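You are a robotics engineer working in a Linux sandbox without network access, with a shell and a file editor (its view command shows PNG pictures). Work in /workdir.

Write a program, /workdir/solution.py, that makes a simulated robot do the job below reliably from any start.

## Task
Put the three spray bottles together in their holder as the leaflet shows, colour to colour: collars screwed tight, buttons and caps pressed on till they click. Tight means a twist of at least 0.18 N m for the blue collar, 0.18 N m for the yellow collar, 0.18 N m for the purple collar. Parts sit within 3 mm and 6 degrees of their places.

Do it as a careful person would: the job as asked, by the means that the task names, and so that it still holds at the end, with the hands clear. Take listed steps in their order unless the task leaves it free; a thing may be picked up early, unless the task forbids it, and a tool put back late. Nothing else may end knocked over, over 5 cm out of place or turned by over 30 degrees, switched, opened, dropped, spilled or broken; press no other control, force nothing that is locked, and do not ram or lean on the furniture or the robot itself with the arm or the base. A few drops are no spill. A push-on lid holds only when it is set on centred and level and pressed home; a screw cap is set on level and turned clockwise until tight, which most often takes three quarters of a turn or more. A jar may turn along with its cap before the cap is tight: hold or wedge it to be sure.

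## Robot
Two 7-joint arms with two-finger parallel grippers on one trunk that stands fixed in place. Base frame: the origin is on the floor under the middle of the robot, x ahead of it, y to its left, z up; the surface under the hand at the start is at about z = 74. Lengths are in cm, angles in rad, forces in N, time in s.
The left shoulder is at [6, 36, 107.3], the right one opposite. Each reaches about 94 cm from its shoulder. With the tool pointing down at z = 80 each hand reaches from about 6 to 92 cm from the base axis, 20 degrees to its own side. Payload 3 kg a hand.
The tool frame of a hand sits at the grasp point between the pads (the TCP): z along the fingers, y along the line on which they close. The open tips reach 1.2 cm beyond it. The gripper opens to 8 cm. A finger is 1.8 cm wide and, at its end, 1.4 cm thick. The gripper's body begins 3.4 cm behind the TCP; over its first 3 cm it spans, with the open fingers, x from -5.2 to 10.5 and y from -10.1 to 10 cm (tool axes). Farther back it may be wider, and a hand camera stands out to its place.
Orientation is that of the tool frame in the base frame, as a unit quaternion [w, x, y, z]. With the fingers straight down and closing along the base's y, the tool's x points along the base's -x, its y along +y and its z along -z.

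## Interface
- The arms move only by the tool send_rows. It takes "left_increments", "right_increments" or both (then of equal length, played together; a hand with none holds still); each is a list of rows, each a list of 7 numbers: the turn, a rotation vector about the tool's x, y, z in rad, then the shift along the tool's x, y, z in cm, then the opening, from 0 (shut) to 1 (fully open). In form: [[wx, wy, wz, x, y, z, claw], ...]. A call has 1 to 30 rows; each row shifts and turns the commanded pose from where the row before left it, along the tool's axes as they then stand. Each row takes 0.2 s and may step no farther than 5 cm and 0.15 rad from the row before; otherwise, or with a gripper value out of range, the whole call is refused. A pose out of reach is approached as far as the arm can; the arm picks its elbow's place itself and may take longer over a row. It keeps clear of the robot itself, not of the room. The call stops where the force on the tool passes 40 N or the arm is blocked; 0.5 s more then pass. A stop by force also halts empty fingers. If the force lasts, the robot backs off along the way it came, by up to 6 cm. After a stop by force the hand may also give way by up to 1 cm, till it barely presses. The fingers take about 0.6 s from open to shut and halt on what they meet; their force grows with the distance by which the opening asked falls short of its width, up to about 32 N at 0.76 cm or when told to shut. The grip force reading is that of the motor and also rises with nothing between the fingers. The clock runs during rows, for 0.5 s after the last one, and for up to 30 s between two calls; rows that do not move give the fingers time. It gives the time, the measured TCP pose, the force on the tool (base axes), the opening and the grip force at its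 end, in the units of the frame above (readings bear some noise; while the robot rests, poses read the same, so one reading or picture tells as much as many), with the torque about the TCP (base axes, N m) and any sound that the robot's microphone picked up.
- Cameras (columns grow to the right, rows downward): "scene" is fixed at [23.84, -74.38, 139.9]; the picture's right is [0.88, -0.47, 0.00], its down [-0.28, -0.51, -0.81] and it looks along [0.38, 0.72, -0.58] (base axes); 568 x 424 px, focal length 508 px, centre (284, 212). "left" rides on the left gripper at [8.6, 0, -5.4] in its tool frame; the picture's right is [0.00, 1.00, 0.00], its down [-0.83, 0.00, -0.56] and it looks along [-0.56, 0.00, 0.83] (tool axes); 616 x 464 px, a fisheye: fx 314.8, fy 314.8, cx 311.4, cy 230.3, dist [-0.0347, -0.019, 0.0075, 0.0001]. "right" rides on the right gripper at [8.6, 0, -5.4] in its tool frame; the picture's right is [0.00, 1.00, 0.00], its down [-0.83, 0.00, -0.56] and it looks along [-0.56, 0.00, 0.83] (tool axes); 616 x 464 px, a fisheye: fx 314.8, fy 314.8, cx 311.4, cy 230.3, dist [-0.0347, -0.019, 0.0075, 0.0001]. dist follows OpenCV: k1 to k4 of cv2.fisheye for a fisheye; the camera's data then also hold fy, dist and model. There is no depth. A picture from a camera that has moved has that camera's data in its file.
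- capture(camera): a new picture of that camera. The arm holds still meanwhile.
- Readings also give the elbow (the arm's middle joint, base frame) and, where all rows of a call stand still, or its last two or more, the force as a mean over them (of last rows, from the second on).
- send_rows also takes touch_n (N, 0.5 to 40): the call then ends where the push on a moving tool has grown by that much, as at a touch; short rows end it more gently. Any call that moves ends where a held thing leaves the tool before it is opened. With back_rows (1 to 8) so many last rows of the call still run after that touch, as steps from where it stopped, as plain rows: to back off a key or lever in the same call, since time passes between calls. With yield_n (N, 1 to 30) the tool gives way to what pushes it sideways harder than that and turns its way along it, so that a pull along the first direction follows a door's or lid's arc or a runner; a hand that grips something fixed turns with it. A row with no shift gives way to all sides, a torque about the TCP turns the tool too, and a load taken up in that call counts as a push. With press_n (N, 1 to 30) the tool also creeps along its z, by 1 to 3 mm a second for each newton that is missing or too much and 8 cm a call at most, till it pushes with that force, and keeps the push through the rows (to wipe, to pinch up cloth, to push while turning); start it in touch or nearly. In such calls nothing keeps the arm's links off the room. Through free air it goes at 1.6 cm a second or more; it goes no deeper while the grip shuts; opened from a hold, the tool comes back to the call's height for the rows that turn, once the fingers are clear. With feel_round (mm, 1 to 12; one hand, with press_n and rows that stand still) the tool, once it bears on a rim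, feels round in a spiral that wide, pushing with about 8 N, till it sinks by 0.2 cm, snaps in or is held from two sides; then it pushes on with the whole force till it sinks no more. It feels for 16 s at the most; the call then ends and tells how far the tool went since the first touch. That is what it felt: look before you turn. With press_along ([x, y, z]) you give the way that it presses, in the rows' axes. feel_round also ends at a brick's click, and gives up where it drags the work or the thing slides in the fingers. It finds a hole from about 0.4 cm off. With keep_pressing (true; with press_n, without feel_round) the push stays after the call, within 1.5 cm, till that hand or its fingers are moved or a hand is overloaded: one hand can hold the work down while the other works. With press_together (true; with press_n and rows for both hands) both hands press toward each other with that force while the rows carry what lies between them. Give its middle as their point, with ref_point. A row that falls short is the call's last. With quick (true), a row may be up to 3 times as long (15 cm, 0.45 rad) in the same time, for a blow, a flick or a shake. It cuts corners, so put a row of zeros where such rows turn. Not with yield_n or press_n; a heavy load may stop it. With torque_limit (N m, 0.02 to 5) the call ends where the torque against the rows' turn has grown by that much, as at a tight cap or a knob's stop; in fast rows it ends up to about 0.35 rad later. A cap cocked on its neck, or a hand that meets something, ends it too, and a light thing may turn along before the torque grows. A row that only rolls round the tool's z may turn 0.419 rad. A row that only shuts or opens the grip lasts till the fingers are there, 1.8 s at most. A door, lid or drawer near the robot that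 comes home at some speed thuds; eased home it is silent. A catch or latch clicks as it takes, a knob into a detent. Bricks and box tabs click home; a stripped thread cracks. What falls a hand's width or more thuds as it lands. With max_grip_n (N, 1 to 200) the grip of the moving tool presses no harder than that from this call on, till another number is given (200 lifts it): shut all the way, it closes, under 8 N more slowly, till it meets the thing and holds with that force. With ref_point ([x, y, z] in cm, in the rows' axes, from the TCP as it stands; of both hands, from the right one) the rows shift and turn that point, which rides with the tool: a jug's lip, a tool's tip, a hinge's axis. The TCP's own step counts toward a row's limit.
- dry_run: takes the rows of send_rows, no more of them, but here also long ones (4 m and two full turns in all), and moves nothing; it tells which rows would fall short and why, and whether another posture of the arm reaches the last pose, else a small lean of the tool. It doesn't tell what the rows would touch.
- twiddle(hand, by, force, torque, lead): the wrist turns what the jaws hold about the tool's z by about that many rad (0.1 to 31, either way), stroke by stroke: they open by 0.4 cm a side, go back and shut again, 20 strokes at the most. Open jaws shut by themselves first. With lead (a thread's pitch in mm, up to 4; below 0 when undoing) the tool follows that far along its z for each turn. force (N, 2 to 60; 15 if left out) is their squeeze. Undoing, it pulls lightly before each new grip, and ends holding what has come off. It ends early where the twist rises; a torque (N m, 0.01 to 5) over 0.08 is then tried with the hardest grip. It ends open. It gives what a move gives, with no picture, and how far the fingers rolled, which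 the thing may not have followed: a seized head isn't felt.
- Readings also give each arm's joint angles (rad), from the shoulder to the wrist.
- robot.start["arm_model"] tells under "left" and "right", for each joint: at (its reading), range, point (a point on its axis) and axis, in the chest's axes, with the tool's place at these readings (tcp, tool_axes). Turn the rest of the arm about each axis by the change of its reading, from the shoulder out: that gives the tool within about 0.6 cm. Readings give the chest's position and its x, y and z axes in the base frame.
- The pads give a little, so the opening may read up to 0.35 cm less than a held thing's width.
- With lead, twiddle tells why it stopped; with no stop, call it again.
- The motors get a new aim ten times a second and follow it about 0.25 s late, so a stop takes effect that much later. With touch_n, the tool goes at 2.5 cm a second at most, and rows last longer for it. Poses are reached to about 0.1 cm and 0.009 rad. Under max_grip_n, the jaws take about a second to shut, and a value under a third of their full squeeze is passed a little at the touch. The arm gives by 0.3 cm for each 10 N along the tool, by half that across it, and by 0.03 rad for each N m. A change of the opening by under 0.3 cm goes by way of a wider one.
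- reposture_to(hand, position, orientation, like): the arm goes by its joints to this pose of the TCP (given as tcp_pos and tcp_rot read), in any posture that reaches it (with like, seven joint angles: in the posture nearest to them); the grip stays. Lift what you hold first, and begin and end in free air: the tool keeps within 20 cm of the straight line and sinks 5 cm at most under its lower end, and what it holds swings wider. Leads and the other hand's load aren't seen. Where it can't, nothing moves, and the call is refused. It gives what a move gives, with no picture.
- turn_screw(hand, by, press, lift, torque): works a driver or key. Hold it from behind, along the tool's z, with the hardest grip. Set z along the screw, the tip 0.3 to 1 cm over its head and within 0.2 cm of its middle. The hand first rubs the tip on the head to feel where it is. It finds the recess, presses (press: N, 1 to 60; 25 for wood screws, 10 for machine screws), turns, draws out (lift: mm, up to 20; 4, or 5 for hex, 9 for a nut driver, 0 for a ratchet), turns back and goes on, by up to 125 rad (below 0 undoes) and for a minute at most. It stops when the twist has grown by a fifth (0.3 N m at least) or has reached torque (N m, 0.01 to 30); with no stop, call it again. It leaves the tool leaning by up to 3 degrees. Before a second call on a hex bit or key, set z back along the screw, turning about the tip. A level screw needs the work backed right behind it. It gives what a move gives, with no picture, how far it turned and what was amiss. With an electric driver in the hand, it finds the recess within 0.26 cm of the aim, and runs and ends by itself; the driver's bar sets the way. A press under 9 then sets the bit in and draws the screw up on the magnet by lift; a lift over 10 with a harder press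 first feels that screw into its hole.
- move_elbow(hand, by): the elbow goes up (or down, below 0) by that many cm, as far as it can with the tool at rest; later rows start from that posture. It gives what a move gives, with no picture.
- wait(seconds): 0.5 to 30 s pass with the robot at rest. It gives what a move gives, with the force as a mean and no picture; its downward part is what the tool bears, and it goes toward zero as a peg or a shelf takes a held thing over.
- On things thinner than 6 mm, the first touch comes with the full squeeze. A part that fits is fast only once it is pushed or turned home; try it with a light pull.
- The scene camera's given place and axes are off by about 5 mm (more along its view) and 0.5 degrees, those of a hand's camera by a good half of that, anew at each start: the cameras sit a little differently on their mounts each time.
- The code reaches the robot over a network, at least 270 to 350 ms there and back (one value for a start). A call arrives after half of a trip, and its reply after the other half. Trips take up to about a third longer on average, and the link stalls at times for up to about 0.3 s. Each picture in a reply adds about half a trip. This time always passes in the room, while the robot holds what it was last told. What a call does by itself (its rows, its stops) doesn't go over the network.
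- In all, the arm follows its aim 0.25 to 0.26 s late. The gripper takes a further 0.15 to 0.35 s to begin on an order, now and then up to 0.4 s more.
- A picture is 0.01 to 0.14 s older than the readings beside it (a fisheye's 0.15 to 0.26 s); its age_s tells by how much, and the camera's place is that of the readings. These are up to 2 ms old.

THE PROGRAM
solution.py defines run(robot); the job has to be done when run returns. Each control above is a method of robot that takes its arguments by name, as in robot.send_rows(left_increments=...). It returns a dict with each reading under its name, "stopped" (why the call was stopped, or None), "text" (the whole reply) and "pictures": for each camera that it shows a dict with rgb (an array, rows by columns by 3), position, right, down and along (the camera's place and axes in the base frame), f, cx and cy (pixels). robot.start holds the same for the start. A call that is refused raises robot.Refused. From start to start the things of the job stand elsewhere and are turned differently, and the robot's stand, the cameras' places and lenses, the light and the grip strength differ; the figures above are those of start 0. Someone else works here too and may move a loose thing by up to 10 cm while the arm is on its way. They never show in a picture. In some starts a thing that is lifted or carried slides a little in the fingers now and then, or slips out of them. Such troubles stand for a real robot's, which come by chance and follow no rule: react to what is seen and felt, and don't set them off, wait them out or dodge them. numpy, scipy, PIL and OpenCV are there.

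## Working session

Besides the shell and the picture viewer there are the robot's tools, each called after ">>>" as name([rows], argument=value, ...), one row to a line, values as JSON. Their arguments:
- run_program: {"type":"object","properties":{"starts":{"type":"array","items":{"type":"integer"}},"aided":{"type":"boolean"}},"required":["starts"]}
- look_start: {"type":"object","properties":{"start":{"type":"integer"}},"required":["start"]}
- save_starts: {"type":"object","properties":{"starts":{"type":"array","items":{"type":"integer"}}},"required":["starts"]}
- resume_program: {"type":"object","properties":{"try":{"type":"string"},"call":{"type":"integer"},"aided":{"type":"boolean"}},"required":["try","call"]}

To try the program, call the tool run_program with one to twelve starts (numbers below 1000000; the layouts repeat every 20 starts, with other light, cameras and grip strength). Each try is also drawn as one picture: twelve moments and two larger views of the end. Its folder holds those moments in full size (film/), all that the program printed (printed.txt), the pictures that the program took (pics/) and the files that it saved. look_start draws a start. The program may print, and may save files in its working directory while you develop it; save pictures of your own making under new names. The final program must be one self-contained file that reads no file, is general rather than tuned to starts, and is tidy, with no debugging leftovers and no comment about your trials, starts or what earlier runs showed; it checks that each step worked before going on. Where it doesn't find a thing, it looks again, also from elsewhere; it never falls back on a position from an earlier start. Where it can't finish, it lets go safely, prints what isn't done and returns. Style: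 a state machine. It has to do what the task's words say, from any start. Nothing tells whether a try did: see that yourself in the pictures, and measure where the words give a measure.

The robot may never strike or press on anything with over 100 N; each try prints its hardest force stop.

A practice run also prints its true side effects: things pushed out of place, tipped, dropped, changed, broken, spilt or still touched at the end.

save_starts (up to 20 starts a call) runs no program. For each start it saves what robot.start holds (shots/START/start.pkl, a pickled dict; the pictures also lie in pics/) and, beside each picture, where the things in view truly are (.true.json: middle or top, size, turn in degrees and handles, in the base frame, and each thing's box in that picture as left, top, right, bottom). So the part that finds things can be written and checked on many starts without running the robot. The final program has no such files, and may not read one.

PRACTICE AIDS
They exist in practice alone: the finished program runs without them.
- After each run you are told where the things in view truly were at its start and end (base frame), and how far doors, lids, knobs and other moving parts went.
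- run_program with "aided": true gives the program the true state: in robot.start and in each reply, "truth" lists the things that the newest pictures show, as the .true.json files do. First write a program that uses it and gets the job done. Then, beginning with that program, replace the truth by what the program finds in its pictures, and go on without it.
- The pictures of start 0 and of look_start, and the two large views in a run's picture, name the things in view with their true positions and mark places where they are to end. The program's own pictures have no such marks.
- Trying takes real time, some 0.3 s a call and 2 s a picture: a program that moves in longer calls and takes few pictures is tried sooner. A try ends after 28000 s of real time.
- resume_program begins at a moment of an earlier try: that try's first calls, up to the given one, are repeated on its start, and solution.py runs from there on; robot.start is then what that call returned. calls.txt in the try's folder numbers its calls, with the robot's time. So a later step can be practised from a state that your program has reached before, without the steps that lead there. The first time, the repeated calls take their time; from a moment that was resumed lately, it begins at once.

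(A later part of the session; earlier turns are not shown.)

```bash
cd /workdir; cat dev/src/c_arm.py; cat dev/src/a_geometry.py
```

```text
# ---------------------------------------------------------------- arms

FULL_OPENING = 8.0
FINGER_ROOM = 1.1
WRIST_RADIUS = 7.0
TWIST_RANGE = (-3.2, 1.65)
THREAD_PITCH_MM = 3.0
MOST_ROWS = 30
STRIDE, CARRYING_STRIDE, TURN_STRIDE = 4.0, 1.5, 0.13      # per row


class Setback(Exception):
    """A step did not go as planned; the state machine decides what follows."""


@dataclass(eq=False)
class Pose:
    """A tool pose: fingers down, turned by yaw, then tipped by pitch toward the camera's side."""
    pos: np.ndarray
    yaw: float
    pitch: float

    @cached_property
    def rot(self):
        cos, sin = math.cos(self.pitch), math.sin(self.pitch)
        return spun(self.yaw) @ [[-cos, 0, -sin], [0, 1, 0], [sin, 0, -cos]]

    def raised(self, height):
        return replace(self, pos=self.pos + height * UP)

    def at_height(self, z):
        return self.raised(z - self.pos[2])

    def towards(self, other, share):
        return Pose(self.pos + share * (other.pos - self.pos), self.yaw + share * (other.yaw - self.yaw),
                    self.pitch + share * (other.pitch - self.pitch))


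def tip_depth(pitch):
    """How far the finger tips reach below the grasp point."""
    return 1.2 * math.cos(pitch) + 0.9 * abs(math.sin(pitch))


class Arm:
    def __init__(self, robot, name):
        self.robot, self.name, self.side = robot, name, 1 if name == "left" else -1
        self.shoulder = np.array([6.0, 36.0 * self.side, 107.3])
        self.home = Pose(np.array([42.0, 52.0 * self.side, 106.0]), 0.0, 0.0)
        self.clicked = False    # whether a click has been heard since this was last reset
        self.read(robot.start, 0.0)
        self.opening = min(self.width, FULL_OPENING)
        self.camera = Camera(robot.start["pictures"][name], self.pose.pos, self.rot)

    def read(self, reply, yaw_near):
        self.reply = reply
        w, x, y, z = reply[f"{self.name}_tcp_rot"]
        self.rot = rot = Rotation.from_quat([x, y, z, w]).as_matrix()
        yaw = yaw_near + wrapped(math.atan2(-rot[0, 1], rot[1, 1]) - yaw_near)
        self.pose = Pose(np.array(reply[f"{self.name}_tcp_pos"], float), yaw, math.atan2(rot[2, 0], -rot[2, 2]))
        self.width = reply[f"{self.name}_grip_width"]
        self.force = np.array(reply[f"{self.name}_force"])
        self.twist_felt = reply[f"{self.name}_moment"][2]
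        self.joints = reply[f"{self.name}_joint angles"]
        self.listen(reply)

    def listen(self, reply):
        sounds = [line for line in reply.get("text", "").splitlines() if line.startswith("heard")]
        self.clicked |= any("snap" in line or "click" in line for line in sounds)

    def look(self):
        reply = self.robot.capture(camera=self.name)
        self.listen(reply)
        return View(reply["pictures"][self.name], self.camera, self.width)

    def send(self, steps, turn=0.0, **options):
        """Plays steps (turn and shift in the tool's axes); tells whether the call was stopped."""
        rows = [[*map(float, step), self.opening / FULL_OPENING] for step in steps]
        reply = self.robot.send_rows(**{f"{self.name}_increments": rows}, **options)
        self.read(reply, self.pose.yaw + turn / 2)
        return bool(reply["stopped"])

    def follow(self, poses, stride=STRIDE, **options):
        """Moves through the poses along straight lines; tells whether it was stopped."""
        path = [self.pose]
        for pose in poses:
            last = path[-1]
            angle = math.hypot(pose.yaw - last.yaw, pose.pitch - last.pitch)
            count = math.ceil(max(np.linalg.norm(pose.pos - last.pos) / stride, angle / TURN_STRIDE, 1e-6))
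            path += [last.towards(pose, (i + 1) / count) for i in range(count)]
        rots = [self.rot] + [pose.rot for pose in path[1:]]
        steps = [np.r_[Rotation.from_matrix(rot.T @ after).as_rotvec(), rot.T @ (end.pos - start.pos)]
                 for rot, after, start, end in zip(rots, rots[1:], path, path[1:])]
        cuts = [*range(0, len(steps), MOST_ROWS), len(steps)]
        return any(self.send(steps[i:j], path[j].yaw - path[i].yaw, **options) for i, j in zip(cuts, cuts[1:]))

    def shift(self, offset, stride=1.0, **options):
        count = min(MOST_ROWS, math.ceil(np.linalg.norm(offset) / stride + 1e-6))
        return self.send([np.r_[0, 0, 0, self.rot.T @ offset / count]] * count, **options)

    def rest(self, rows, **options):
        return self.send(np.zeros((rows, 6)), **options)

    def set_opening(self, opening):
        self.opening = min(opening, FULL_OPENING)
        self.rest(2)

    def feel_way_down(self, force):
        self.shift(0.3 * UP)
        self.rest(2, press_n=force, feel_round=3, press_along=(self.rot.T @ -UP).tolist())

    def press(self, force):
        self.rest(6, press_n=force, press_along=(self.rot.T @ -UP).tolist())

    def press_till_click(self):
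        """Presses harder and harder on what the tool already touches, unless that gives way."""
        floor = self.pose.pos[2] - 0.5
        for force in (12, 18, 25):
            if not self.clicked and self.pose.pos[2] > floor:
                self.press(force)

    def twiddle(self, angle, torque):
        """Turns what stands between the fingers; tells how far, and whether something stopped it."""
        reply = self.robot.twiddle(hand=self.name, by=angle, force=20, torque=torque,
                                   lead=math.copysign(THREAD_PITCH_MM, angle))
        self.read(reply, self.bearing(self.pose.pos) + self.side * reply[f"{self.name}_joint angles"][6])
        self.opening = min(self.width, FULL_OPENING)
        return abs(reply["fingers rolled"]), bool(reply["stopped"])

    def tighten(self, torque):
        """Grips and turns in small steps; tells whether the wrist has felt the torque beyond doubt."""
        self.set_opening(0.0)
        felt = []
        for _ in range(25):
            self.send([[0, 0, 0.02, 0, 0, 0], [0] * 6, [0] * 6])
            felt.insert(0, self.twist_felt)
            if any(np.mean(felt[:n]) > torque + 0.09 / math.sqrt(n) for n in range(1, len(felt) + 1)):
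                return True
        return False

    def remoteness(self, pos):
        """How far a point is from the distance at which the arm works best."""
        return abs(np.linalg.norm((pos - self.shoulder)[:2]) - 52)

    def bearing(self, pos):
        return math.atan2(pos[1] - self.shoulder[1], pos[0] - self.shoulder[0])

    def yaw_for(self, pos, twist):
        return self.bearing(pos) + self.side * twist

    def wrist(self, pose):
        """The middle of the wrist joint."""
        axis = pose.rot[:, 2]
        flange = pose.pos - 20.7 * axis
        outward = unit((flange - self.shoulder) * [1, 1, 0])
        return flange - 8.8 * unit(outward - (outward @ axis) * axis)

    def strain(self, pose):
        """How awkward a pose is for the arm; infinite if it can't be reached."""
        axis, wrist = pose.rot[:, 2], self.wrist(pose) - self.shoulder
        span, outward = np.linalg.norm(wrist), unit((pose.pos - 20.7 * axis - self.shoulder) * [1, 1, 0])
        across, other_shoulder = -self.side * pose.pos[1], self.shoulder * [1, -1, 1]
        if not 19.5 < span < 70.3 or across > 26 or np.linalg.norm((pose.pos - other_shoulder)[:2]) < 35:
            return math.inf
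        forearm = 0.21 - math.asin(wrist[2] / span) + math.acos((span ** 2 + 478) / (78.6 * span))
        bend = math.atan2(-axis[2], axis @ outward) - forearm
        twist = self.side * (pose.yaw - self.bearing(pose.pos))
        sideways = abs(outward[0] * axis[1] - outward[1] * axis[0])
        if bend < -0.3 or not TWIST_RANGE[0] + 1.5 * sideways <= twist <= TWIST_RANGE[1] - 1.5 * sideways:
            return math.inf
        reaching = 0.4 * max(0.0, span - 66) + 0.05 * max(0.0, across - 15)
        folding = 0.2 * max(0.0, 27 - span) + max(0.0, 24 - span) + 8 * max(0.0, 0.1 - bend) + 3 * (bend < 0)
        return reaching + folding + 0.3 * sideways / (0.3 + abs(bend)) + 0.04 * abs(twist + 0.3)

    def straighten(self):
        """Brings a swivelled elbow or a flipped wrist back, with the tool where it is."""
        if abs(self.joints[2]) < 0.65 and abs(self.joints[4]) < 1.5:
            return
        pose, bearing = self.pose, self.bearing(self.pose.pos)
        x, y, z, w = Rotation.from_matrix(pose.rot).as_quat()
        like = [-self.side * bearing, 0.0, 0.0, 2.3, 0.0, 1.0, self.side * (pose.yaw - bearing)]
        try:
            reply = self.robot.reposture_to(hand=self.name, position=pose.pos.tolist(),
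                                            orientation=[w, x, y, z], like=like)
        except self.robot.Refused:
            return
        self.read(reply, pose.yaw)


# ---------------------------------------------------------------- room for the hand

HAND_SKIN = np.vstack([box.skin(0.6 if box.half.min() < 4 else 1.6) for box in PALM + MOUNTS])


def hand_skin(opening):
    return np.vstack([HAND_SKIN] + [box.skin(0.35) for box in finger_boxes(opening)])


def clearance(skin, pose, boxes, enough, too_little=-math.inf):
    """The least distance between points that ride with the tool and the boxes, between two limits."""
    points, least = pose.rot @ skin.T + pose.pos[:, None], enough
    low, high = points.min(1), points.max(1)
    for box in boxes:
        start, end = box.centre - box.extent - enough, box.centre + box.extent + enough
        if least >= too_little and (end > low).all() and (start < high).all():
            near = points[:, ((points > start[:, None]) & (points < end[:, None])).all(0)]
            least = min(least, box.gap(near.T).min(initial=enough))
    return least
"""Puts three spray bottles together in their holder, as the leaflet shows.

The hand cameras map the table and are calibrated on the holder. A state machine (class Job)
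then takes the parts in the leaflet's order: bottles, pumps, collars, buttons, caps.
Lengths are in cm, angles in rad, forces in N, torques in N m.
"""
import itertools
import math
from collections import Counter
from dataclasses import dataclass, field, replace
from enum import Enum, auto
from functools import cached_property

import cv2
import numpy as np
from scipy import ndimage, optimize
from scipy.spatial.transform import Rotation

TABLE = 74.0
UP = np.array([0.0, 0.0, 1.0])
COLOURS = ("blue", "yellow", "purple")


# ---------------------------------------------------------------- geometry

def turned(vector):
    return Rotation.from_rotvec(vector).as_matrix()


def spun(angle):
    cos, sin = math.cos(angle), math.sin(angle)
    return np.array([[cos, -sin, 0.0], [sin, cos, 0.0], [0.0, 0.0, 1.0]])


def heading(rot):
    return math.atan2(rot[1, 0], rot[0, 0])


def wrapped(angle, period=2 * math.pi):
    return (angle + period / 2) % period - period / 2


def unit(vectors):
    return vectors / (np.linalg.norm(vectors, axis=-1, keepdims=True) + 1e-12)


def lattice(*axes):
    return np.stack(np.meshgrid(*axes, indexing="ij"), axis=-1)


def spread(reach, step):
    count = int(round(reach / step))
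    return step * np.arange(-count, count + 1)


def line(start, end, count):
    """Points along a straight edge, each followed by the edge's direction."""
    start, end = np.array(start, float), np.array(end, float)
    points = start + np.linspace(0.1, 0.9, count)[:, None] * (end - start)
    return np.hstack([points, np.tile(unit(end - start), (count, 1))])


def circle(radius, height):
    """Points along a level circle, each followed by the circle's direction."""
    angles = np.linspace(0, 2 * math.pi, max(12, int(24 * radius)), endpoint=False)
    cos, sin, one = np.cos(angles), np.sin(angles), np.ones_like(angles)
    return np.column_stack([radius * cos, radius * sin, height * one, -sin, cos, 0 * one])


def grazing(eye, radius):
    """The two bearings at which an upright cylinder is grazed by the sight from eye."""
    half = math.acos(min(1.0, radius / max(math.hypot(eye[0], eye[1]), 1e-6)))
    return [math.atan2(eye[1], eye[0]) + sign * half for sign in (-1, 1)]


def placed(edges, pos, rot):
    return np.hstack([edges[:, :3] @ rot.T + pos, edges[:, 3:] @ rot.T])


@dataclass(eq=False)
class Box:
    """A box whose edges along its own z may be rounded."""
    centre: np.ndarray
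    rot: np.ndarray
    half: np.ndarray
    rounding: float = 0.0

    @staticmethod
    def spanning(x, y, z, rounding=0.0):
        limits = np.array([x, y, z], float)
        return Box(limits.mean(1), np.eye(3), np.ptp(limits, axis=1) / 2, rounding)

    @cached_property
    def extent(self):
        return np.abs(self.rot) @ self.half

    def placed(self, pos, rot):
        return Box(pos + rot @ self.centre, rot @ self.rot, self.half, self.rounding)

    def gap(self, points):
        """Distance of the points from the box, below zero inside it."""
        beyond = np.abs((points - self.centre) @ self.rot) - self.half
        x, y, z = beyond[..., 0] + self.rounding, beyond[..., 1] + self.rounding, beyond[..., 2]
        side = np.hypot(x.clip(0), y.clip(0)) + np.maximum(x, y).clip(None, 0) - self.rounding
        return np.hypot(side.clip(0), z.clip(0)) + np.maximum(side, z).clip(None, 0)

    def covers(self, eye, points):
        origin = (eye - self.centre) @ self.rot
        rays = (points - eye) @ self.rot + 1e-9
        one, other = (-self.half - origin) / rays, (self.half - origin) / rays
        enter, leave = np.minimum(one, other).max(-1), np.maximum(one, other).min(-1)
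        return (enter < leave) & (enter < 0.995) & (leave > 0)

    def skin(self, step):
        """Points all over the surface."""
        grid = lattice(*[np.linspace(-h, h, int(2 * h / step) + 2) for h in self.half])
        points = grid[(np.abs(grid) > self.half - 1e-6).any(-1)]
        core = np.clip(points[:, :2], self.rounding - self.half[:2], self.half[:2] - self.rounding)
        corner = points[:, :2] - core
        length = np.linalg.norm(corner, axis=1, keepdims=True) + 1e-9
        points[:, :2] = core + corner * np.minimum(1, self.rounding / length)
        return points @ self.rot.T + self.centre


# ---------------------------------------------------------------- the things of the job

@dataclass(frozen=True)
class Shape:
    """A part standing upright; heights count from the face that it rests on."""
    tiers: tuple        # stacked cylinders: radius, bottom, top
    rims: tuple         # circles that show as edges: radius, height
    width: float        # between the fingers
    grip: float         # height of the grasp point
    seat: float         # height above the pocket's floor when it is home
    entry: float        # how much higher it is when it first reaches round or into what takes it
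    snug: float         # how much higher it is when the fit gets close
    thread: float = 0.0  # how much higher it rests before it is screwed down
    lying_tilt: float = math.pi / 2
    holds: tuple = ()   # where a long part can be taken when it lies: along it, and up, from the grasp point

    @property
    def bottom(self):
        return min(tier[1] for tier in self.tiers)

    @property
    def top(self):
        return max(tier[2] for tier in self.tiers)

    @property
    def radius(self):
        return max(tier[0] for tier in self.tiers)


SHAPES = {
    "bottle": Shape(((2.06, 0, 6.6), (1.13, 6.6, 9.24)), ((1.125, 9.24), (0.695, 9.24)),
                    width=4.2, grip=6.2, seat=0.0, entry=2.4, snug=2.4,
                    holds=((0, 0), (-2.4, 0), (-4.6, 0), (-1.0, 1.3), (-4.0, 1.3))),
    "pump": Shape(((0.16, -8.2, -2.4), (0.59, -2.0, 0), (1.15, 0, 0.2), (0.64, 0.2, 1.72),
                   (0.24, 1.72, 2.55)), ((1.14, 0.2), (0.58, 1.8), (0.19, 2.58)),
                  width=1.26, grip=1.6, seat=9.2, entry=8.2, snug=2.4, lying_tilt=1.455,
                  holds=((0, 0), (-2.5, 0), (-5.0, 0), (-7.0, 0), (-8.6, 0))),
    "collar": Shape(((1.76, 0, 1.6), (1.11, 1.6, 2.27)),
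                    ((1.75, 0.06), (1.25, 0), (1.715, 1.68), (1.12, 2.27), (0.7, 2.27)),
                    width=3.45, grip=1.5, seat=8.0, entry=3.75, snug=1.7, thread=0.6),
    "button": Shape(((0.75, 0, 1.45),), ((0.755, 0), (0.735, 1.455)),
                    width=1.47, grip=1.4, seat=11.03, entry=0.8, snug=0.8),
    "cap": Shape(((1.54, 0, 3.6),), ((1.55, 0), (1.46, 3.67)),
                 width=3.1, grip=2.6, seat=9.7, entry=2.8, snug=0.7),
}
BOTTLE_CORNER, BOTTLE_HEEL = 0.58, 0.28
LABEL_FACE, LABEL_HALF, LABEL_BOTTOM, LABEL_TOP = 2.11, 1.41, 3.53, 6.17


@dataclass(eq=False)
class Part:
    kind: str
    colour: str
    pos: np.ndarray
    rot: np.ndarray = field(default_factory=lambda: np.eye(3))

    def __str__(self):
        return self.kind if self.colour == "white" else f"{self.colour} {self.kind}"

    @property
    def name(self):
        return self.kind, self.colour

    @property
    def shape(self):
        return SHAPES[self.kind]

    @property
    def tilt(self):
        return math.acos(min(1.0, max(-1.0, self.rot[2, 2])))

    @property
    def lying(self):
        return abs(self.rot[2, 2]) < 0.985

    @property
    def middle(self):
        return self.at((self.shape.top + max(0.0, self.shape.bottom)) / 2)

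    @property
    def lowest(self):
        return min(self.at(height)[2] - radius * math.sin(self.tilt)
                   for radius, *ends in self.shape.tiers for height in ends)

    def at(self, height):
        return self.pos + height * self.rot[:, 2]

    def is_at(self, other):
        return np.linalg.norm(self.middle - other.middle) < 1.3

    def posed(self, rot):
        """The part in another orientation, with its middle where it is."""
        turned_part = replace(self, rot=rot)
        return replace(turned_part, pos=self.pos + self.middle - turned_part.middle)

    def boxes(self):
        return [Box.spanning((-r, r), (-r, r), (bottom, top), BOTTLE_CORNER if r > 2 else r)
                .placed(self.pos, self.rot) for r, bottom, top in self.shape.tiers]

    def skin(self):
        return np.vstack([box.skin(0.4) for box in self.boxes()])

    def covers(self, eye, points, margin=0.06):
        start, ray = (points - self.pos) @ self.rot, (eye - points) @ self.rot + 1e-9
        nearest = -(start * ray)[..., :2].sum(-1) / (ray * ray)[..., :2].sum(-1)
        hidden = np.zeros(points.shape[:-1], bool)
        for radius, bottom, top in self.shape.tiers:
            one = (bottom - margin - start[..., 2]) / ray[..., 2]
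            other = (top + margin - start[..., 2]) / ray[..., 2]
            enter, leave = np.minimum(one, other).clip(0), np.maximum(one, other).clip(None, 1)
            closest = start + np.clip(nearest, enter, leave)[..., None] * ray
            inside = np.hypot(closest[..., 0], closest[..., 1]) < radius + margin
            hidden |= (enter < leave) & inside
        if self.kind == "bottle" and margin > 0:
            hidden |= self.boxes()[0].covers(eye, points)
        return hidden

    def outline(self, eye):
        """The edges that the part shows to an eye."""
        local = (eye - self.pos) @ self.rot
        edges = [circle(*rim) for rim in self.shape.rims]
        if self.kind == "bottle":
            edges += self._flat_sides(local)
        else:
            for radius, bottom, top in self.shape.tiers:
                for bearing in grazing(local, radius) if top - bottom > 0.5 else ():
                    x, y = radius * math.cos(bearing), radius * math.sin(bearing)
                    edges.append(line((x, y, bottom), (x, y, top), 3 + int(2 * (top - bottom))))
        edges = placed(np.vstack(edges), self.pos, self.rot)
        return edges[~self.covers(eye, edges[:, :3], -0.03)]

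    def _flat_sides(self, eye):
        face = self.shape.radius
        core = face - BOTTLE_CORNER
        label = [(LABEL_FACE, y * LABEL_HALF, z)
                 for y, z in ((-1, LABEL_BOTTOM), (1, LABEL_BOTTOM), (1, LABEL_TOP), (-1, LABEL_TOP))]
        edges = []
        for quarter in range(4):
            rot = spun(quarter * math.pi / 2)
            local, side = eye @ rot, []
            if local[0] - face > 0.2 * np.linalg.norm(local):
                side += [line(label[i - 1], label[i], 6) for i in range(4)]
                side.append(line((face, -core, BOTTLE_HEEL), (face, core, BOTTLE_HEEL), 6))
            for bearing in grazing(local - core, BOTTLE_CORNER):
                if bearing % (2 * math.pi) < math.pi / 2:
                    x, y = core + BOTTLE_CORNER * np.array([math.cos(bearing), math.sin(bearing)])
                    side.append(line((x, y, 0), (x, y, LABEL_BOTTOM), 8))
            edges += [placed(edge, 0.0, rot) for edge in side]
        return edges


@dataclass(eq=False)
class Holder:
    """Its origin is the middle of its top; x points away from the coloured strips."""
    pos: np.ndarray
    rot: np.ndarray
    HEIGHT, FLOOR, POCKET, STRIP = 3.19, 0.8, 2.17, (-3.6, -2.5, 3.0)
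    SPACING = {"blue": 8.5, "yellow": 0.0, "purple": -8.5}

    def pocket(self, colour):
        return self.pos + self.rot @ [0, self.SPACING[colour], self.FLOOR - self.HEIGHT]

    def boxes(self):
        return [Box.spanning((-3.75, 3.75), (-13, 13), (-self.HEIGHT, 0)).placed(self.pos, self.rot),
                Box.spanning((-1.2, 1.2), (-15.2, 15.2), (-self.HEIGHT, 1.0 - self.HEIGHT))
                .placed(self.pos, self.rot)]

    def covers(self, eye, points):
        return self.boxes()[0].covers(eye, points)

    def outline(self, eye):
        half, (front, back, end), edges = self.POCKET, self.STRIP, []
        for y in self.SPACING.values():
            rim = [(-half, y - half, 0), (half, y - half, 0), (half, y + half, 0), (-half, y + half, 0)]
            edges += [line(rim[i - 1], rim[i], 8) for i in range(4)]
            edges.append(line((back, y - end, 0), (back, y + end, 0), 10))
            edges += [line((front, y + s * end, 0), (back, y + s * end, 0), 3) for s in (-1, 1)]
        return placed(np.vstack(edges), self.pos, self.rot)


@dataclass(eq=False)
class Stand:
    """The pumps' stand; its origin is the middle of its top, its slots lie along y."""
    pos: np.ndarray
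    rot: np.ndarray
    HEIGHT, SLOTS = 9.7, (-5.5, 0.0, 5.5)

    def boxes(self):
        return [Box.spanning((-w, w), (-9.1, 9.1), (-self.HEIGHT, top)).placed(self.pos, self.rot)
                for w, top in ((2.85, 0), (4.1, 1.2 - self.HEIGHT))]

    def covers(self, eye, points):
        return self.boxes()[0].covers(eye, points)


@dataclass(eq=False)
class Leaflet:
    """Its origin is the middle of the edge that it stands on; it leans back along x."""
    pos: np.ndarray
    rot: np.ndarray
    HALF, LENGTH, LEAN = 21.0, 30.5, 0.5

    def boxes(self):
        sheet = Box.spanning((0, 14), (-self.HALF - 0.5, self.HALF + 0.5), (0, self.LENGTH))
        foot = Box.spanning((0, 18), (-self.HALF - 0.5, self.HALF + 0.5), (0, 0.5))
        return [sheet.placed(self.pos, self.rot @ turned([0, self.LEAN, 0])), foot.placed(self.pos, self.rot)]

    def covers(self, eye, points):
        return self.boxes()[0].covers(eye, points)


def carried(part, pos, rot):
    """A part given in a frame, seen from outside that frame."""
    return replace(part, pos=pos + rot @ part.pos, rot=rot @ part.rot)


def within(part, pos, rot):
    """A part as seen from a frame."""
    return replace(part, pos=rot.T @ (part.pos - pos), rot=rot.T @ part.rot)


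def boxes_of(things):
    return [box for thing in things for box in thing.boxes()]


def finger_boxes(opening):
    """The fingers in the tool frame."""
    half = opening / 2
    return [Box.spanning((-x, x), (sign * half, sign * (half + thick)), z) for sign in (-1, 1)
            for x, thick, z in ((0.9, 1.4, (-0.6, 1.2)), (1.1, 2.6, (-3.4, -0.6)))]


TABLE_TOP = Box.spanning((0, 150), (-150, 150), (TABLE - 20, TABLE))
PALM = [Box.spanning((-2.2, 2.2), (-10.2, 10.2), (-10.5, -3.4), 1.2),
        Box.spanning((-3.2, 3.2), (-5.0, 5.0), (-10.5, -4.0), 1.5)]
MOUNTS = [Box.spanning((-5.2, 0.0), (-2.0, 2.0), (-8.5, -4.3)),
          Box(np.array([8.75, 0.0, -5.6]), turned([0, -0.594, 0]), np.array([1.3, 1.5, 1.25])),
          Box.spanning((2.5, 8.0), (-0.8, 0.8), (-10.0, -5.5)),
          Box.spanning((-4.6, 4.6), (-4.6, 4.6), (-25.0, -10.0), 4.6),
          Box.spanning((-4.2, 4.2), (-9.2, 9.2), (-15.5, -10.5), 1.0)]
```

```bash
cd /workdir; cat dev/src/b_vision.py
```

```text
# ---------------------------------------------------------------- pictures

class Camera:
    """A hand's camera: its stated seat on the tool, and what calibration adds to that."""

    def __init__(self, picture, tool_pos, tool_rot):
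        self.seat_rot = tool_rot.T @ self.axes(picture)
        self.seat_pos = tool_rot.T @ (np.array(picture["position"]) - tool_pos)
        self.correction = np.zeros(6)
        self.table_tint = np.zeros(3)

    @staticmethod
    def axes(picture):
        left, _, right = np.linalg.svd([picture[key] for key in ("right", "down", "along")])
        return (left @ right).T

    def learn_table(self, views):
        """The commonest tint on the table's plane is the table's; colours are judged against it."""
        points = lattice(np.arange(30.0, 70), np.arange(-40.0, 40), [TABLE]).reshape(-1, 3)
        tints = np.vstack([view.pick(view.tint, points[view.sees(points)]) for view in views])
        counts, *bins = np.histogram2d(*tints[:, :2].T, bins=200, range=[(-1, 1)] * 2)
        peak = np.unravel_index(ndimage.gaussian_filter(counts, 2).argmax(), counts.shape)
        near = np.hypot(*(tints[:, :2] - [bins[0][peak[0]], bins[1][peak[1]]]).T) < 0.05
        self.table_tint = np.median(tints[near], axis=0)


class View:
    """One picture of a hand's camera."""
    LABELS = ("other", "table", "white", "wood") + COLOURS

    def __init__(self, picture, camera, opening):
        self.camera, self.rgb = camera, np.asarray(picture["rgb"])
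        self.focal, self.lens = picture["f"], picture["dist"]
        self.middle = np.array([picture["cx"], picture["cy"]])
        self.stated_eye, self.stated_axes = np.array(picture["position"]), Camera.axes(picture)
        self.tool_rot = self.stated_axes @ camera.seat_rot.T
        self.tool_pos = self.stated_eye - self.tool_rot @ camera.seat_pos
        self.hand = [replace(box, half=box.half + 0.1).placed(self.tool_pos, self.tool_rot)
                     for box in finger_boxes(opening) + PALM]

    @property
    def eye(self):
        return self.stated_eye + self.stated_axes @ self.camera.correction[:3]

    @property
    def axes(self):
        return self.stated_axes @ turned(self.camera.correction[3:])

    def project(self, points):
        local = (points - self.eye) @ self.axes
        off_axis = np.hypot(local[..., 0], local[..., 1]) + 1e-12
        angle = np.arctan2(off_axis, local[..., 2])
        bent = angle * np.polyval([*self.lens[::-1], 1.0], np.minimum(angle * angle, 2.0))
        return self.middle + (self.focal * bent / off_axis)[..., None] * local[..., :2]

    def pixel_size(self, point):
        return np.linalg.norm(self.eye - point) / self.focal

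    def sees(self, points, blockers=()):
        spots = self.project(points)
        seen = ((spots > 6) & (spots < np.array(self.rgb.shape[1::-1]) - 7)).all(-1)
        seen &= np.linalg.norm(spots - self.middle, axis=-1) < 0.96 * self.focal
        eye = self.eye
        for blocker in [*self.hand, *blockers]:
            seen[seen] = ~blocker.covers(eye, points[seen])
        return seen

    def pick(self, image, points):
        column, row = np.moveaxis(np.rint(self.project(points)).astype(int), -1, 0)
        return image[row.clip(0, image.shape[0] - 1), column.clip(0, image.shape[1] - 1)]

    @cached_property
    def smooth(self):
        return cv2.GaussianBlur(self.rgb.astype(np.float32), (0, 0), 0.6)

    @cached_property
    def tint(self):
        """Logarithms of red over green, blue over green, and green."""
        red, green, blue = np.moveaxis(np.log(cv2.GaussianBlur(self.smooth, (0, 0), 0.6) + 4), -1, 0)
        return np.dstack([red - green, blue - green, green])

    @cached_property
    def labels(self):
        red, blue, light = np.moveaxis(self.tint - self.camera.table_tint, -1, 0)
        strength = np.hypot(red - 0.09, blue - 0.09)
        hue = np.degrees(np.arctan2(blue - 0.09, red - 0.09))
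        tests = [np.hypot(red, 0.6 * blue) < 0.045,
                 (strength < 0.13) & (red > 0.03) & (light > -0.8),
                 (strength > 0.16) & (hue > -67) & (hue < -35),
                 (strength > 0.12) & (hue > 100),
                 (strength > 0.22) & (hue > -100) & (hue <= -67),
                 (strength > 0.12) & (hue > 45) & (hue <= 100)]
        return np.select(tests, range(1, len(self.LABELS))).astype(np.uint8)

    def shows(self, points, label):
        return self.pick(self.labels, points) == self.LABELS.index(label)

    def patches(self, colour):
        return ndimage.binary_fill_holes(self.labels == self.LABELS.index(colour))

    @cached_property
    def faintest(self):
        """The least contrast that counts as an edge; it is lower in the shade."""
        return np.minimum(3.0, 1.0 + 0.022 * cv2.GaussianBlur(self.smooth.mean(2), (0, 0), 2.0))

    @cached_property
    def grain(self):
        """The way that edges run at each pixel, as a doubled angle that saturates with contrast."""
        image = cv2.GaussianBlur(self.smooth, (0, 0), 0.8)
        across, down = (cv2.Sobel(image, -1, dx, 1 - dx, scale=0.125) for dx in (1, 0))
        xx, yy, xy = (across * across).sum(2), (down * down).sum(2), (across * down).sum(2)
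        doubled = np.dstack([xx - yy, 2 * xy]) / (xx + yy + self.faintest ** 2)[..., None]
        return cv2.GaussianBlur(doubled, (0, 0), 0.8)

    def normals(self, edges):
        along = unit(self.project(edges[:, :3] + 0.01 * edges[:, 3:]) - self.project(edges[:, :3]))
        return np.column_stack([-along[:, 1], along[:, 0]])

    def agreement(self, edges, shifts):
        """How well the picture's edges run along the given ones, for each shift of these."""
        x, y = self.normals(edges).T
        grain = self.pick(self.grain, edges[None, :, :3] + shifts[:, None])
        return (grain[..., 0] * (x * x - y * y) + grain[..., 1] * 2 * x * y).sum(1)

    def misses(self, edges, reach):
        """How many pixels beside each given edge point the picture has an edge (nan: none)."""
        normals, steps = self.normals(edges), np.arange(-reach - 1, reach + 1.1, 0.5)
        paths = self.project(edges[:, :3])[:, None] + steps[None, :, None] * normals[:, None]
        along = (normals[:, ::-1] * [1, -1])[:, None]
        profile = sum(cv2.remap(self.smooth, (paths + k * along).astype(np.float32), None,
                                cv2.INTER_CUBIC, borderMode=cv2.BORDER_REPLICATE) for k in (-1, 0, 1))
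        slope = np.linalg.norm(profile[:, 2:] - profile[:, :-2], axis=2) / 3
        before, here, after, steps = slope[:, :-2], slope[:, 1:-1], slope[:, 2:], steps[2:-2]
        peaks = here * (here >= np.maximum(before, after)) * np.exp(-0.5 * (steps / reach) ** 2)
        best = np.arange(len(edges)), peaks.argmax(1)
        bend = np.minimum(before[best] - 2 * here[best] + after[best], -1e-6)
        clear = peaks[best] > self.pick(self.faintest, edges[:, :3])
        return np.where(clear, steps[best[1]] + (before[best] - after[best]) / bend / 4, np.nan)

    def slopes(self, edges):
        """Pixels that each edge point moves across its edge for a shift of 1 cm along each axis."""
        points, normals = edges[:, :3], self.normals(edges)
        moved = self.project(points[None] + 0.01 * np.eye(3)[:, None]) - self.project(points)
        return 100 * (moved * normals).sum(-1).T

    def edges_of(self, things, blockers=()):
        """The edges of things that this picture should show."""
        edges = [thing.outline(self.eye) for thing in things]
        return np.vstack([own[self.sees(own[:, :3], [*blockers, *(t for t in things if t is not thing)])]
                          for thing, own in zip(things, edges)])


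# ---------------------------------------------------------------- fitting models to pictures

def robust_step(slopes, misses, drift, leeway):
    """The least-squares step that discounts stray edges and keeps drift within its leeway."""
    found = np.isfinite(misses)
    slopes, misses = slopes[found], misses[found]
    stiffness, step = 1 / np.maximum(leeway, 1e-5) ** 2, np.zeros(len(drift))
    for width in (3.0, 1.5, 0.8, 0.5, 0.5):
        weighted = slopes.T / (1 + ((misses - slopes @ step) / width) ** 2)
        step = np.linalg.solve(weighted @ slopes + np.diag(stiffness), weighted @ misses - stiffness * drift)
    return step


def moved(things, motion):
    """Things shifted, and turned about the first one's origin, as one body."""
    pivot, rot = things[0].pos, turned(motion[3:])
    return [replace(t, pos=pivot + motion[:3] + rot @ (t.pos - pivot), rot=rot @ t.rot) for t in things]


def fit(views, things, leeway, blockers=(), axes=np.eye(3), drift=None):
    """Moves things as one body onto the pictures' edges.

    leeway holds the expected error along and about the given axes. Returns the moved things and
    the share of their edge points that the pictures bear out.
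    """
    drift = np.zeros(6) if drift is None else drift
    for reach in (3.5, 2.5, 2.0, 2.0):
        slopes, misses = [], []
        for view in views:
            edges = view.edges_of(things, blockers)
            if len(edges):
                slope = view.slopes(edges)
                slopes.append(np.hstack([slope @ axes, np.cross(edges[:, :3] - things[0].pos, slope) @ axes]))
                misses.append(view.misses(edges, reach))
        if sum(map(len, misses)) < 12:
            return things, 0.0
        slopes, misses = np.vstack(slopes), np.concatenate(misses)
        step = robust_step(slopes, misses, drift, np.array(leeway))
        things, drift = moved(things, np.r_[axes @ step[:3], axes @ step[3:]]), drift + step
    return things, float(np.mean(np.abs(misses - slopes @ step) < 1.0))


def best_shift(views, things, shifts, blockers=()):
    """The shift at which things agree best with the pictures' edges, and that agreement."""
    total, count = np.zeros(len(shifts)), 0
    for view in views:
        edges = view.edges_of(things, blockers)
        if len(edges):
            total, count = total + view.agreement(edges, shifts), count + len(edges)
    return shifts[total.argmax()], total.max() / max(count, 12)


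def locate(views, guesses, reach, blockers=(), spin=0.0):
    """Searches round each guess (a list of things) on its level, and fits the best one there."""
    step = 2.0 * min(view.pixel_size(guesses[0][0].pos) for view in views)
    shifts = lattice(spread(reach, step), spread(reach, step), [0.0]).reshape(-1, 3)
    trials = [(*best_shift(views, guess, shifts, blockers), guess) for guess in guesses]
    shift, _, guess = max(trials, key=lambda trial: trial[1])
    return fit(views, moved(guess, np.r_[shift, 0, 0, 0]), (0.3, 0.3, 0, 0, 0, spin), blockers)


def locate_held(view, part, blockers):
    """Fits a part that sits between the fingers as it is thought to. Returns it with its support."""
    (still,), support = fit([view], [part], (0.04, 0.03, 0.02, 0.004, 0.004, 0.01), blockers, view.tool_rot)
    return still, support


def pixels_apart(view, part, other):
    ends = [view.project(np.array([p.at(p.shape.bottom), p.at(p.shape.top)])) for p in (part, other)]
    return np.linalg.norm(ends[0] - ends[1], axis=1).max()


def locate_slipped(view, part, blockers):
    """The pose of a held part if it seems to have slid down or swung between the fingers, else None."""
    axes, (_, support) = view.tool_rot, locate_held(view, part, blockers)
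    shift, _ = best_shift([view], [part], np.outer(np.arange(-0.4, 2.0, 0.03), -UP), blockers)
    leeway = (0.02, 0.02, 0.1, 0.004, 0.004, 0.01)
    (slid,), better = fit([view], [replace(part, pos=part.pos + shift)], leeway, blockers)
    if abs(slid.pos[2] - part.pos[2]) > 0.15 and better > max(support + 0.03, 0.6):
        return slid
    if support > 0.6:
        return None
    shifts = lattice(spread(0.9, 0.06), [0.0], 0.6 + spread(1.2, 0.06)).reshape(-1, 3) @ axes.T
    trials = []
    for angle in spread(0.6, 0.06):
        rot = turned(angle * axes[:, 1])
        swung = replace(part, pos=view.tool_pos + rot @ (part.pos - view.tool_pos), rot=rot @ part.rot)
        shift, agreement = best_shift([view], [swung], shifts, blockers)
        trials.append((agreement, replace(swung, pos=swung.pos + shift)))
    fits = [fit([view], [guess], (0.2, 0.03, 0.2, 0.004, 0.06, 0.01), blockers, axes)
            for _, guess in sorted(trials, key=lambda trial: -trial[0])[:4]]
    (swung,), better = max(fits, key=lambda found: found[1])
    return swung if better > max(support + 0.2, 0.6) and pixels_apart(view, part, swung) > 5 else None


def calibrate(camera, views, holder):
    """Finds the camera's true seat and the holder's place from pictures of the holder.

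    Returns the holder and the share of its edge points that the pictures bear out.
    """
    leeway, drift = np.array([0.4, 0.4, 0.6, 0.01, 0.01, 0.01, 2.0, 2.0, 0.1]), np.zeros(9)
    drift[:6] = camera.correction
    sightings = []
    for view in views:
        rough, _ = locate([view], [moved([holder], np.r_[0, 0, 0, turn * UP]) for turn in spread(0.04, 0.02)],
                          1.2, spin=0.1)
        (exact,), support = fit([view], rough, (0.5, 0.5, 0.8, 0.01, 0.01, 0.03))
        if support > 0.5 and len(view.edges_of([exact])) > 70:
            sightings.append((view, exact))
    if len(sightings) < 2:
        return holder, 0.0
    for round_ in range(6):
        slopes, misses = [], []
        for view, exact in sightings:
            seen = view.sees(exact.outline(view.eye)[:, :3])
            edges = holder.outline(view.eye)[seen]
            if round_ == 0:
                offsets = view.project(exact.outline(view.eye)[seen, :3]) - view.project(edges[:, :3])
                misses.append((offsets * view.normals(edges)).sum(1))
            else:
                misses.append(view.misses(edges, 2.0))
            slope, points = view.slopes(edges), edges[:, :3]
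            slopes.append(np.hstack([-slope @ view.axes, -np.cross(points - view.eye, slope) @ view.axes,
                                     slope[:, :2], np.cross(points - holder.pos, slope)[:, 2:]]))
        slopes, misses = np.vstack(slopes), np.concatenate(misses)
        step = robust_step(slopes, misses, drift, leeway)
        drift += step
        camera.correction = drift[:6].copy()
        holder, = moved([holder], np.r_[step[6:8], 0, 0, 0, step[8]])
    return holder, float(np.mean(np.abs(misses - slopes @ step) < 1.0))


# ---------------------------------------------------------------- finding things by colour

FOUND = 0.6
CELL = 0.5
WORKSPACE = lattice(np.arange(15, 105, CELL), np.arange(-70, 70, CELL), [0.0])[:, :, 0]


def cells_under(points):
    cells = np.rint((points[..., :2] - WORKSPACE[0, 0, :2]) / CELL).astype(int)
    return tuple(cells.clip(0, np.array(WORKSPACE.shape[:2]) - 1).T)


def share(views, points, label, blockers=()):
    """For each point, the share of the pictures that see it in which it has the label's colour."""
    shown = np.array([view.shows(points, label) for view in views])
< truncated lines 302-323 >
...*places[scores.argmax()], angle, scores.max())
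    return best


def find_holder(views):
    top = WORKSPACE + (TABLE + Holder.HEIGHT) * UP
    strip = np.mean(Holder.STRIP[:2])
    maps = [(share(views, top, colour), [(0, y + along) for along in spread(2.6, 0.65)])
            for colour, y in Holder.SPACING.items()]
    wood = [(x - strip, y) for x in (-1.5, 0, 1.5, 3) for y in (-12, -5.5, -4.2, -3, 3, 4.2, 5.5, 12)]
    maps.append((share(views, top, "wood"), wood))
    x, y, angle, score = best_pattern(maps, maps[1][0] > 0.3, spread(math.pi, 0.035))
    pos = np.array([x, y, TABLE + Holder.HEIGHT]) - spun(angle) @ [strip, 0, 0]
    return Holder(pos, spun(angle)) if score > 0.4 else None


def find_stand(views, count):
    """Finds the stand by its wooden top and the white pumps in it, of which there are at least count."""
    top = WORKSPACE + (TABLE + Stand.HEIGHT) * UP
    wood = share(views, top, "wood")
    board = [(x, y) for x in (-2.1, 2.1) for y in spread(8.2, 2.05)]
    board += [(x, y) for x in (-1, 0, 1) for y in (-8.2, -2.75, 2.75, 8.2)]
    pumps = [(x, slot + y) for slot in Stand.SLOTS for x, y in itertools.product((-0.5, 0, 0.5), repeat=2)]
    maps = [(wood ** 2, board), (share(views, top + 0.3 * UP, "white"), pumps)]
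    anchors = ndimage.uniform_filter(wood, 9) > 0.4
    x, y, angle, score = best_pattern(maps, anchors, spread(math.pi / 2, 0.035))
    return Stand(np.array([x, y, TABLE + Stand.HEIGHT]), spun(angle)) if score > 0.3 * math.sqrt(count) else None


def stand_is_gone(views, stand):
    """Tells whether the pictures show the place of the stand's top, and little wood there."""
    board = lattice([-2.1, 2.1], spread(8.2, 2.05), [0.0]).reshape(-1, 3) @ stand.rot.T + stand.pos
    seen = np.any([view.sees(board) for view in views], axis=0)
    return seen.mean() > 0.5 and share(views, board[seen], "wood").mean() < 0.55


def bare_table(views):
    """The cells of the workspace where some picture shows the table itself."""
    cells = WORKSPACE + TABLE * UP
    return ndimage.binary_opening(share(views, cells, "table") > 0.15, np.ones((2, 2)))


def find_leaflet(views, bare):
    along = spread(Leaflet.HALF - 1, 2.0)
    front = [(x, y) for x in (-0.6, -1.5) for y in along]
    beside = [(x, y * (Leaflet.HALF + gap)) for x in (1, 3, 5) for y in (-1, 1) for gap in (0.6, 1.5)]
    sheet = [(x, y) for x in (0.6, 1.5, 5) for y in along]
    paper = share(views, WORKSPACE + TABLE * UP, "white")
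    free = bare.astype(float)
    maps = [(free, front), (free, beside), (1 - free, sheet), (np.sqrt(paper), sheet)]
    anchors = ndimage.binary_dilation(bare) & (ndimage.maximum_filter(paper, 5) > 0.5)
    anchors &= ndimage.binary_dilation(~bare)
    x, y, angle, score = best_pattern(maps, anchors, spread(0.7, 0.025))
    return Leaflet(np.array([x, y, TABLE]), spun(angle)) if score > 0.6 else None


def colour_spots(views, kind, colour, cells, blockers):
    """Free places on the table where a part may stand, judged by colour alone, likeliest first."""
    shape = SHAPES[kind]
    core = cells + (TABLE + (0.85 if kind in ("bottle", "button") else 0.5) * shape.top) * UP
    blur = 0.35 * min(shape.radius, 1.5) / CELL
    inner = ndimage.gaussian_filter(share(views, core, colour, blockers), blur)
    score = inner - 0.8 * ndimage.gaussian_filter(inner, 1.5 * shape.radius / CELL)
    peaks = (score == ndimage.maximum_filter(score, 3)) & (score > 0.08)
    spots = (cells + TABLE * UP)[peaks][np.argsort(-score[peaks])]
    for box in boxes_of(blockers):
        spots = spots[box.gap(spots + 0.3 * UP) > 0.3]
    around = share(views, spots[:, None] + circle(shape.radius + 1.0, 0)[:, :3], "table")
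    return spots[(around > 0).mean(1) > 0.35]


def colour_match(views, part, blockers):
    """The share of the part's inside that shows in its colour."""
    radius, bottom, top = part.shape.tiers[{"bottle": 1, "pump": 3}.get(part.kind, 0)]
    heights = (0.0, 0.5) if part.kind == "bottle" else (0.4, 0.9)
    inside = np.vstack([circle(0.6 * radius, bottom + k * (top - bottom))[:, :3] for k in heights])
    points = inside @ part.rot.T + part.pos
    seen = [view.sees(points, blockers) for view in views]
    hits = sum((mask & view.shows(points, part.colour)).sum() for view, mask in zip(views, seen))
    return hits / np.sum(seen) if np.sum(seen) > 0.6 * len(points) else 0.0


def nearest_views(views, part, blockers):
    views = [view for view in views if view.sees(part.at(0.7 * part.shape.top)[None], blockers)[0]]
    return sorted(views, key=lambda view: np.linalg.norm(view.eye - part.pos))[:5]


def spins_of(part, angles):
    """The part turned about the vertical through its middle."""
    return [[part.posed(spun(angle) @ part.rot)] for angle in angles]


def credit(views, part, blockers):
    """How far a fit can be trusted, by the part's colour and by how large it shows."""
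    pixels = sum(2 * part.shape.radius / view.pixel_size(part.pos) for view in views)
    return min(1.0, colour_match(views, part, blockers) / 0.6) * min(1.0, pixels / 20)


def sight_part(views, guess, reach, blockers):
    """Looks for a part near a guess. Returns it with a score between 0 and 1."""
    views = nearest_views(views, guess, blockers)
    if not views:
        return guess, 0.0
    angles = spread(math.pi / 4, math.pi / 20)[1:] if guess.kind == "bottle" else (0.0,)
    (part,), support = locate(views, spins_of(guess, angles), reach, blockers, 0.1 * (len(angles) > 1))
    return part, support * credit(views, part, blockers)


def resight(view, part, blockers):
    """A known part as a close picture shows it; None if it has gone, and unchanged if it is hidden."""
    if len(view.edges_of([part], blockers)) < 0.4 * len(part.outline(view.eye)):
        return part
    angles = spread(0.2, 0.1) if part.kind == "bottle" or part.lying else (0.0,)
    (seen,), support = locate([view], spins_of(part, angles), 1.0, blockers, 0.1 * (len(angles) > 1))
    return seen if support + 0.25 * colour_match([view], seen, blockers) > 0.68 else None


def sight_seated(views, seat, stack, blockers):
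    """Looks for a part on its seat or right above it. Returns it with a score between 0 and 1."""
    views = nearest_views(views, seat, blockers)
    if not views:
        return seat, 0.0
    guesses = [[replace(seat, pos=seat.pos + rise * UP)] for rise in np.arange(0, seat.shape.snug + 0.3, 0.1)]
    found, _ = locate(views, guesses, 0.15, blockers + stack)
    (part,), support = fit(views, found, (0.1, 0.1, 0.1, 0.02, 0.02, 0), blockers + stack)
    return part, support * credit(views, part, blockers)


def find_parts(views, kind, colour, blockers, cells=WORKSPACE):
    """The upright parts of a kind and colour on the table, each with its score, best first."""
    spots = colour_spots(views, kind, colour, cells, blockers)[:10 if colour == "white" else 4]
    found = [sight_part(views, Part(kind, colour, pos), 1.5 if kind == "bottle" else 1.0, blockers)
             for pos in spots]
    found.sort(key=lambda item: -item[1])
    return [(part, score) for i, (part, score) in enumerate(found)
            if all(np.linalg.norm(part.pos - other.pos) > part.shape.radius for other, _ in found[:i])]


# ---------------------------------------------------------------- finding a part that has fallen

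def colour_clouds(views, model, centre, reach, things):
    """Places round a point that show a part's colour from all sides, likeliest first."""
    heights = np.arange(TABLE + 0.7, TABLE + (15 if model.kind == "pump" else 8.5), CELL)
    points = lattice(centre[0] + spread(reach, CELL), centre[1] + spread(reach, CELL), heights)
    shown = np.array([view.pick(view.patches(model.colour), points) for view in views])
    some = shown.sum(0) > 1
    spots, votes, doubts = points[some], 0, 0
    alike = [thing for thing in things
             if isinstance(thing, Leaflet) or isinstance(thing, Part) and thing.colour == model.colour]
    for view, hit in zip(views, shown[:, some]):
        seen = view.sees(spots, things)
        behind = view.eye + (spots - view.eye) * (view.eye[2] - TABLE) / (view.eye[2] - spots[:, 2:])
        votes, doubts = votes + (seen & hit & view.sees(behind, alike)), doubts + (seen & ~hit)
    cloud = np.zeros(some.shape)
    cloud[some] = np.clip(votes - 1 - 2 * doubts, 0, 2) / 2
    size = model.shape.width / 2 / CELL
    score = ndimage.gaussian_filter(cloud, 0.5 * size) - ndimage.gaussian_filter(cloud, 1.5 * size)
    peaks = (score == ndimage.maximum_filter(score, 3 + 2 * int(size))) & (score > 0.04)
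    spots = points[peaks]
    spots = spots[np.argsort(-score[peaks] / (15 + np.linalg.norm(spots - centre, axis=1)))]
    for box in boxes_of(things):
        spots = spots[box.gap(spots) > 0.2]
    return spots


def shrink_into(views, maps, part, blockers, freedom):
    """Moves a part till it shows inside the patches of its colour; also tells how far it still sticks out.

    maps hold each pixel's distance from those patches; freedom marks the shifts and turns allowed.
    """
    spacing = max(0.7, 0.6 * part.shape.radius)
    skin = np.vstack([box.skin(spacing) for box in Part(*part.name, np.zeros(3)).boxes()])
    scale = np.diag([1.0] * 3 + [1 / part.shape.top] * 3)[:, np.flatnonzero(freedom)]
    for _ in range(2):
        arms = skin @ part.rot.T + part.pos - part.middle
        seen = [view.sees(part.middle + arms, blockers) for view in views]

        def excess(amounts):
            motion = scale @ amounts
            points = part.middle + motion[:3] + arms @ turned(motion[3:]).T
            beside = [ndimage.map_coordinates(image, view.project(points[mask]).T[::-1], order=1, mode="nearest")
                      * view.pixel_size(part.middle) for view, image, mask in zip(views, maps, seen)]
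            return np.concatenate([*beside, 3 * (TABLE - 0.1 - points[:, 2]).clip(0), 0.03 * amounts])

        start = np.full(scale.shape[1], 0.1)
        result = optimize.least_squares(excess, start, loss="soft_l1", f_scale=0.1, ftol=0.01)
        motion = scale @ result.x
        part = replace(part, pos=part.pos + motion[:3]).posed(turned(motion[3:]) @ part.rot)
    return part, np.abs(result.fun).mean()


def resting_poses(model, spot, things):
    """A part upright, upside down and lying in several ways, on whatever is under a spot."""
    tops = [box.centre[2] + box.extent[2] for box in boxes_of(things)
            if box.gap(np.r_[spot[:2], box.centre[2]]) < 0.3]
    levels = {TABLE, max([TABLE] + [top for top in tops if top < spot[2]])}
    rots = [spun(angle) @ turned([0, model.shape.lying_tilt, 0]) for angle in np.arange(8) * math.pi / 4]
    if model.kind != "pump":
        angles = (0.0, math.pi / 4) if model.kind == "bottle" else (0.0,)
        rots += [spun(angle) * [1, up, up] for angle in angles for up in (1, -1)]
    parts = [replace(model, pos=model.pos + spot - model.middle).posed(rot) for rot in rots]
    return [replace(part, pos=part.pos + (level - part.lowest) * UP) for part in parts for level in levels]


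def likeliest(trials, count):
    """Of parts with their errors, the best ones that differ in axis or height."""
    parts = [part for part, _ in sorted(trials, key=lambda trial: trial[1])]
    return [part for i, part in enumerate(parts)
            if all(part.rot[:, 2] @ other.rot[:, 2] < 0.98 or abs(part.pos[2] - other.pos[2]) > 0.3
                   for other in parts[:i])][:count]


def plausibility(views, part, blockers):
    """Lowers the score of a fit that shows little, lies inside another thing or lacks the colour."""
    shown = sum(len(view.edges_of([part], blockers)) / (1 + len(part.outline(view.eye))) for view in views)
    least_gap = 0.35 * min(part.shape.width, part.shape.top)
    apart = all(box.gap(part.middle) > least_gap for box in boxes_of(blockers) + [TABLE_TOP])
    return apart * min(1.0, shown / 1.5) * credit(views, part, blockers)


def pin_down(views, maps, model, spot, blockers):
    """The pose of a part at a spot, with its score: at rest on something level, or else propped up."""
    trials = [shrink_into(views, maps, part, blockers, (1, 1, 0, 0, 0, 1))
              for part in resting_poses(model, spot, blockers)]
    lying = likeliest([trial for trial in trials if trial[0].lying], 4)
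    fits = []
    for part in lying + likeliest([trial for trial in trials if not trial[0].lying], 4):
        step = 0.2 / (part.shape.top - part.shape.bottom)
        angles = spread(0.3, step) if part.lying or part.kind == "bottle" else (0.0,)
        fits.append(locate(views, spins_of(part, angles), 0.6, blockers, 0.1 * (len(angles) > 1)))
    starts = [replace(part, pos=part.pos + spot - part.middle) for part in lying]
    for part in likeliest([shrink_into(views, maps, start, blockers, [1] * 6) for start in starts], 2):
        found, support = fit(views, [part], (0.3, 0.3, 0.3, 0.15, 0.15, 0.15), blockers)
        fits.append((found, support - 0.1))
    scored = [(part, support * plausibility(views, part, blockers)) for (part,), support in fits]
    return max(scored, key=lambda item: item[1])


def hollowness(view, part, height, blockers):
    """How patchily an end face of a part is lit, and how squarely the picture shows it."""
    radius, outward = part.shape.radius, part.rot[:, 2] * (1 if height else -1)
    rings = np.vstack([circle(k * radius, height)[:, :3] for k in (0.1, 0.3, 0.5, 0.7)])
    face = rings @ part.rot.T + part.pos
    squareness = unit(view.eye - part.at(height)) @ outward
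    if squareness < 0.35 or not view.sees(face, blockers).all():
        return 0.0, 0.0
    light, plane = np.log(view.pick(view.smooth.mean(2), face) + 4), rings * [1, 1, 0] + UP
    return np.std(light - plane @ np.linalg.lstsq(plane, light, rcond=None)[0]), squareness


def right_way_round(views, part, blockers):
    """A cap or a button has much the same outline both ways round; its open end is the one with shade in it."""
    if part.kind not in ("cap", "button"):
        return part
    ends = [(sign, *hollowness(view, part, height, blockers))
            for view in views for sign, height in ((1, 0.0), (-1, part.shape.top))]
    agrees = sum(sign * weight * (hollow - 0.07) for sign, hollow, weight in ends) >= 0
    return part if agrees else part.posed(part.rot * [1, -1, -1])


def find_fallen(views, model, centre, reach, things):
    """Parts like the model in any pose round a point, each with its score, best first."""
    maps, found = [ndimage.distance_transform_edt(~view.patches(model.colour)) for view in views], []
    for spot in colour_clouds(views, model, centre, reach, things)[:7 if reach > 10 else 3] if views else ():
        blockers = [thing for thing in things
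                    if not isinstance(thing, Part) or np.linalg.norm(thing.pos - spot) < 20]
        part, score = pin_down(views, maps, model, spot, blockers)
        found.append((right_way_round(views, part, blockers), score))
    return sorted(found, key=lambda item: -item[1])
```

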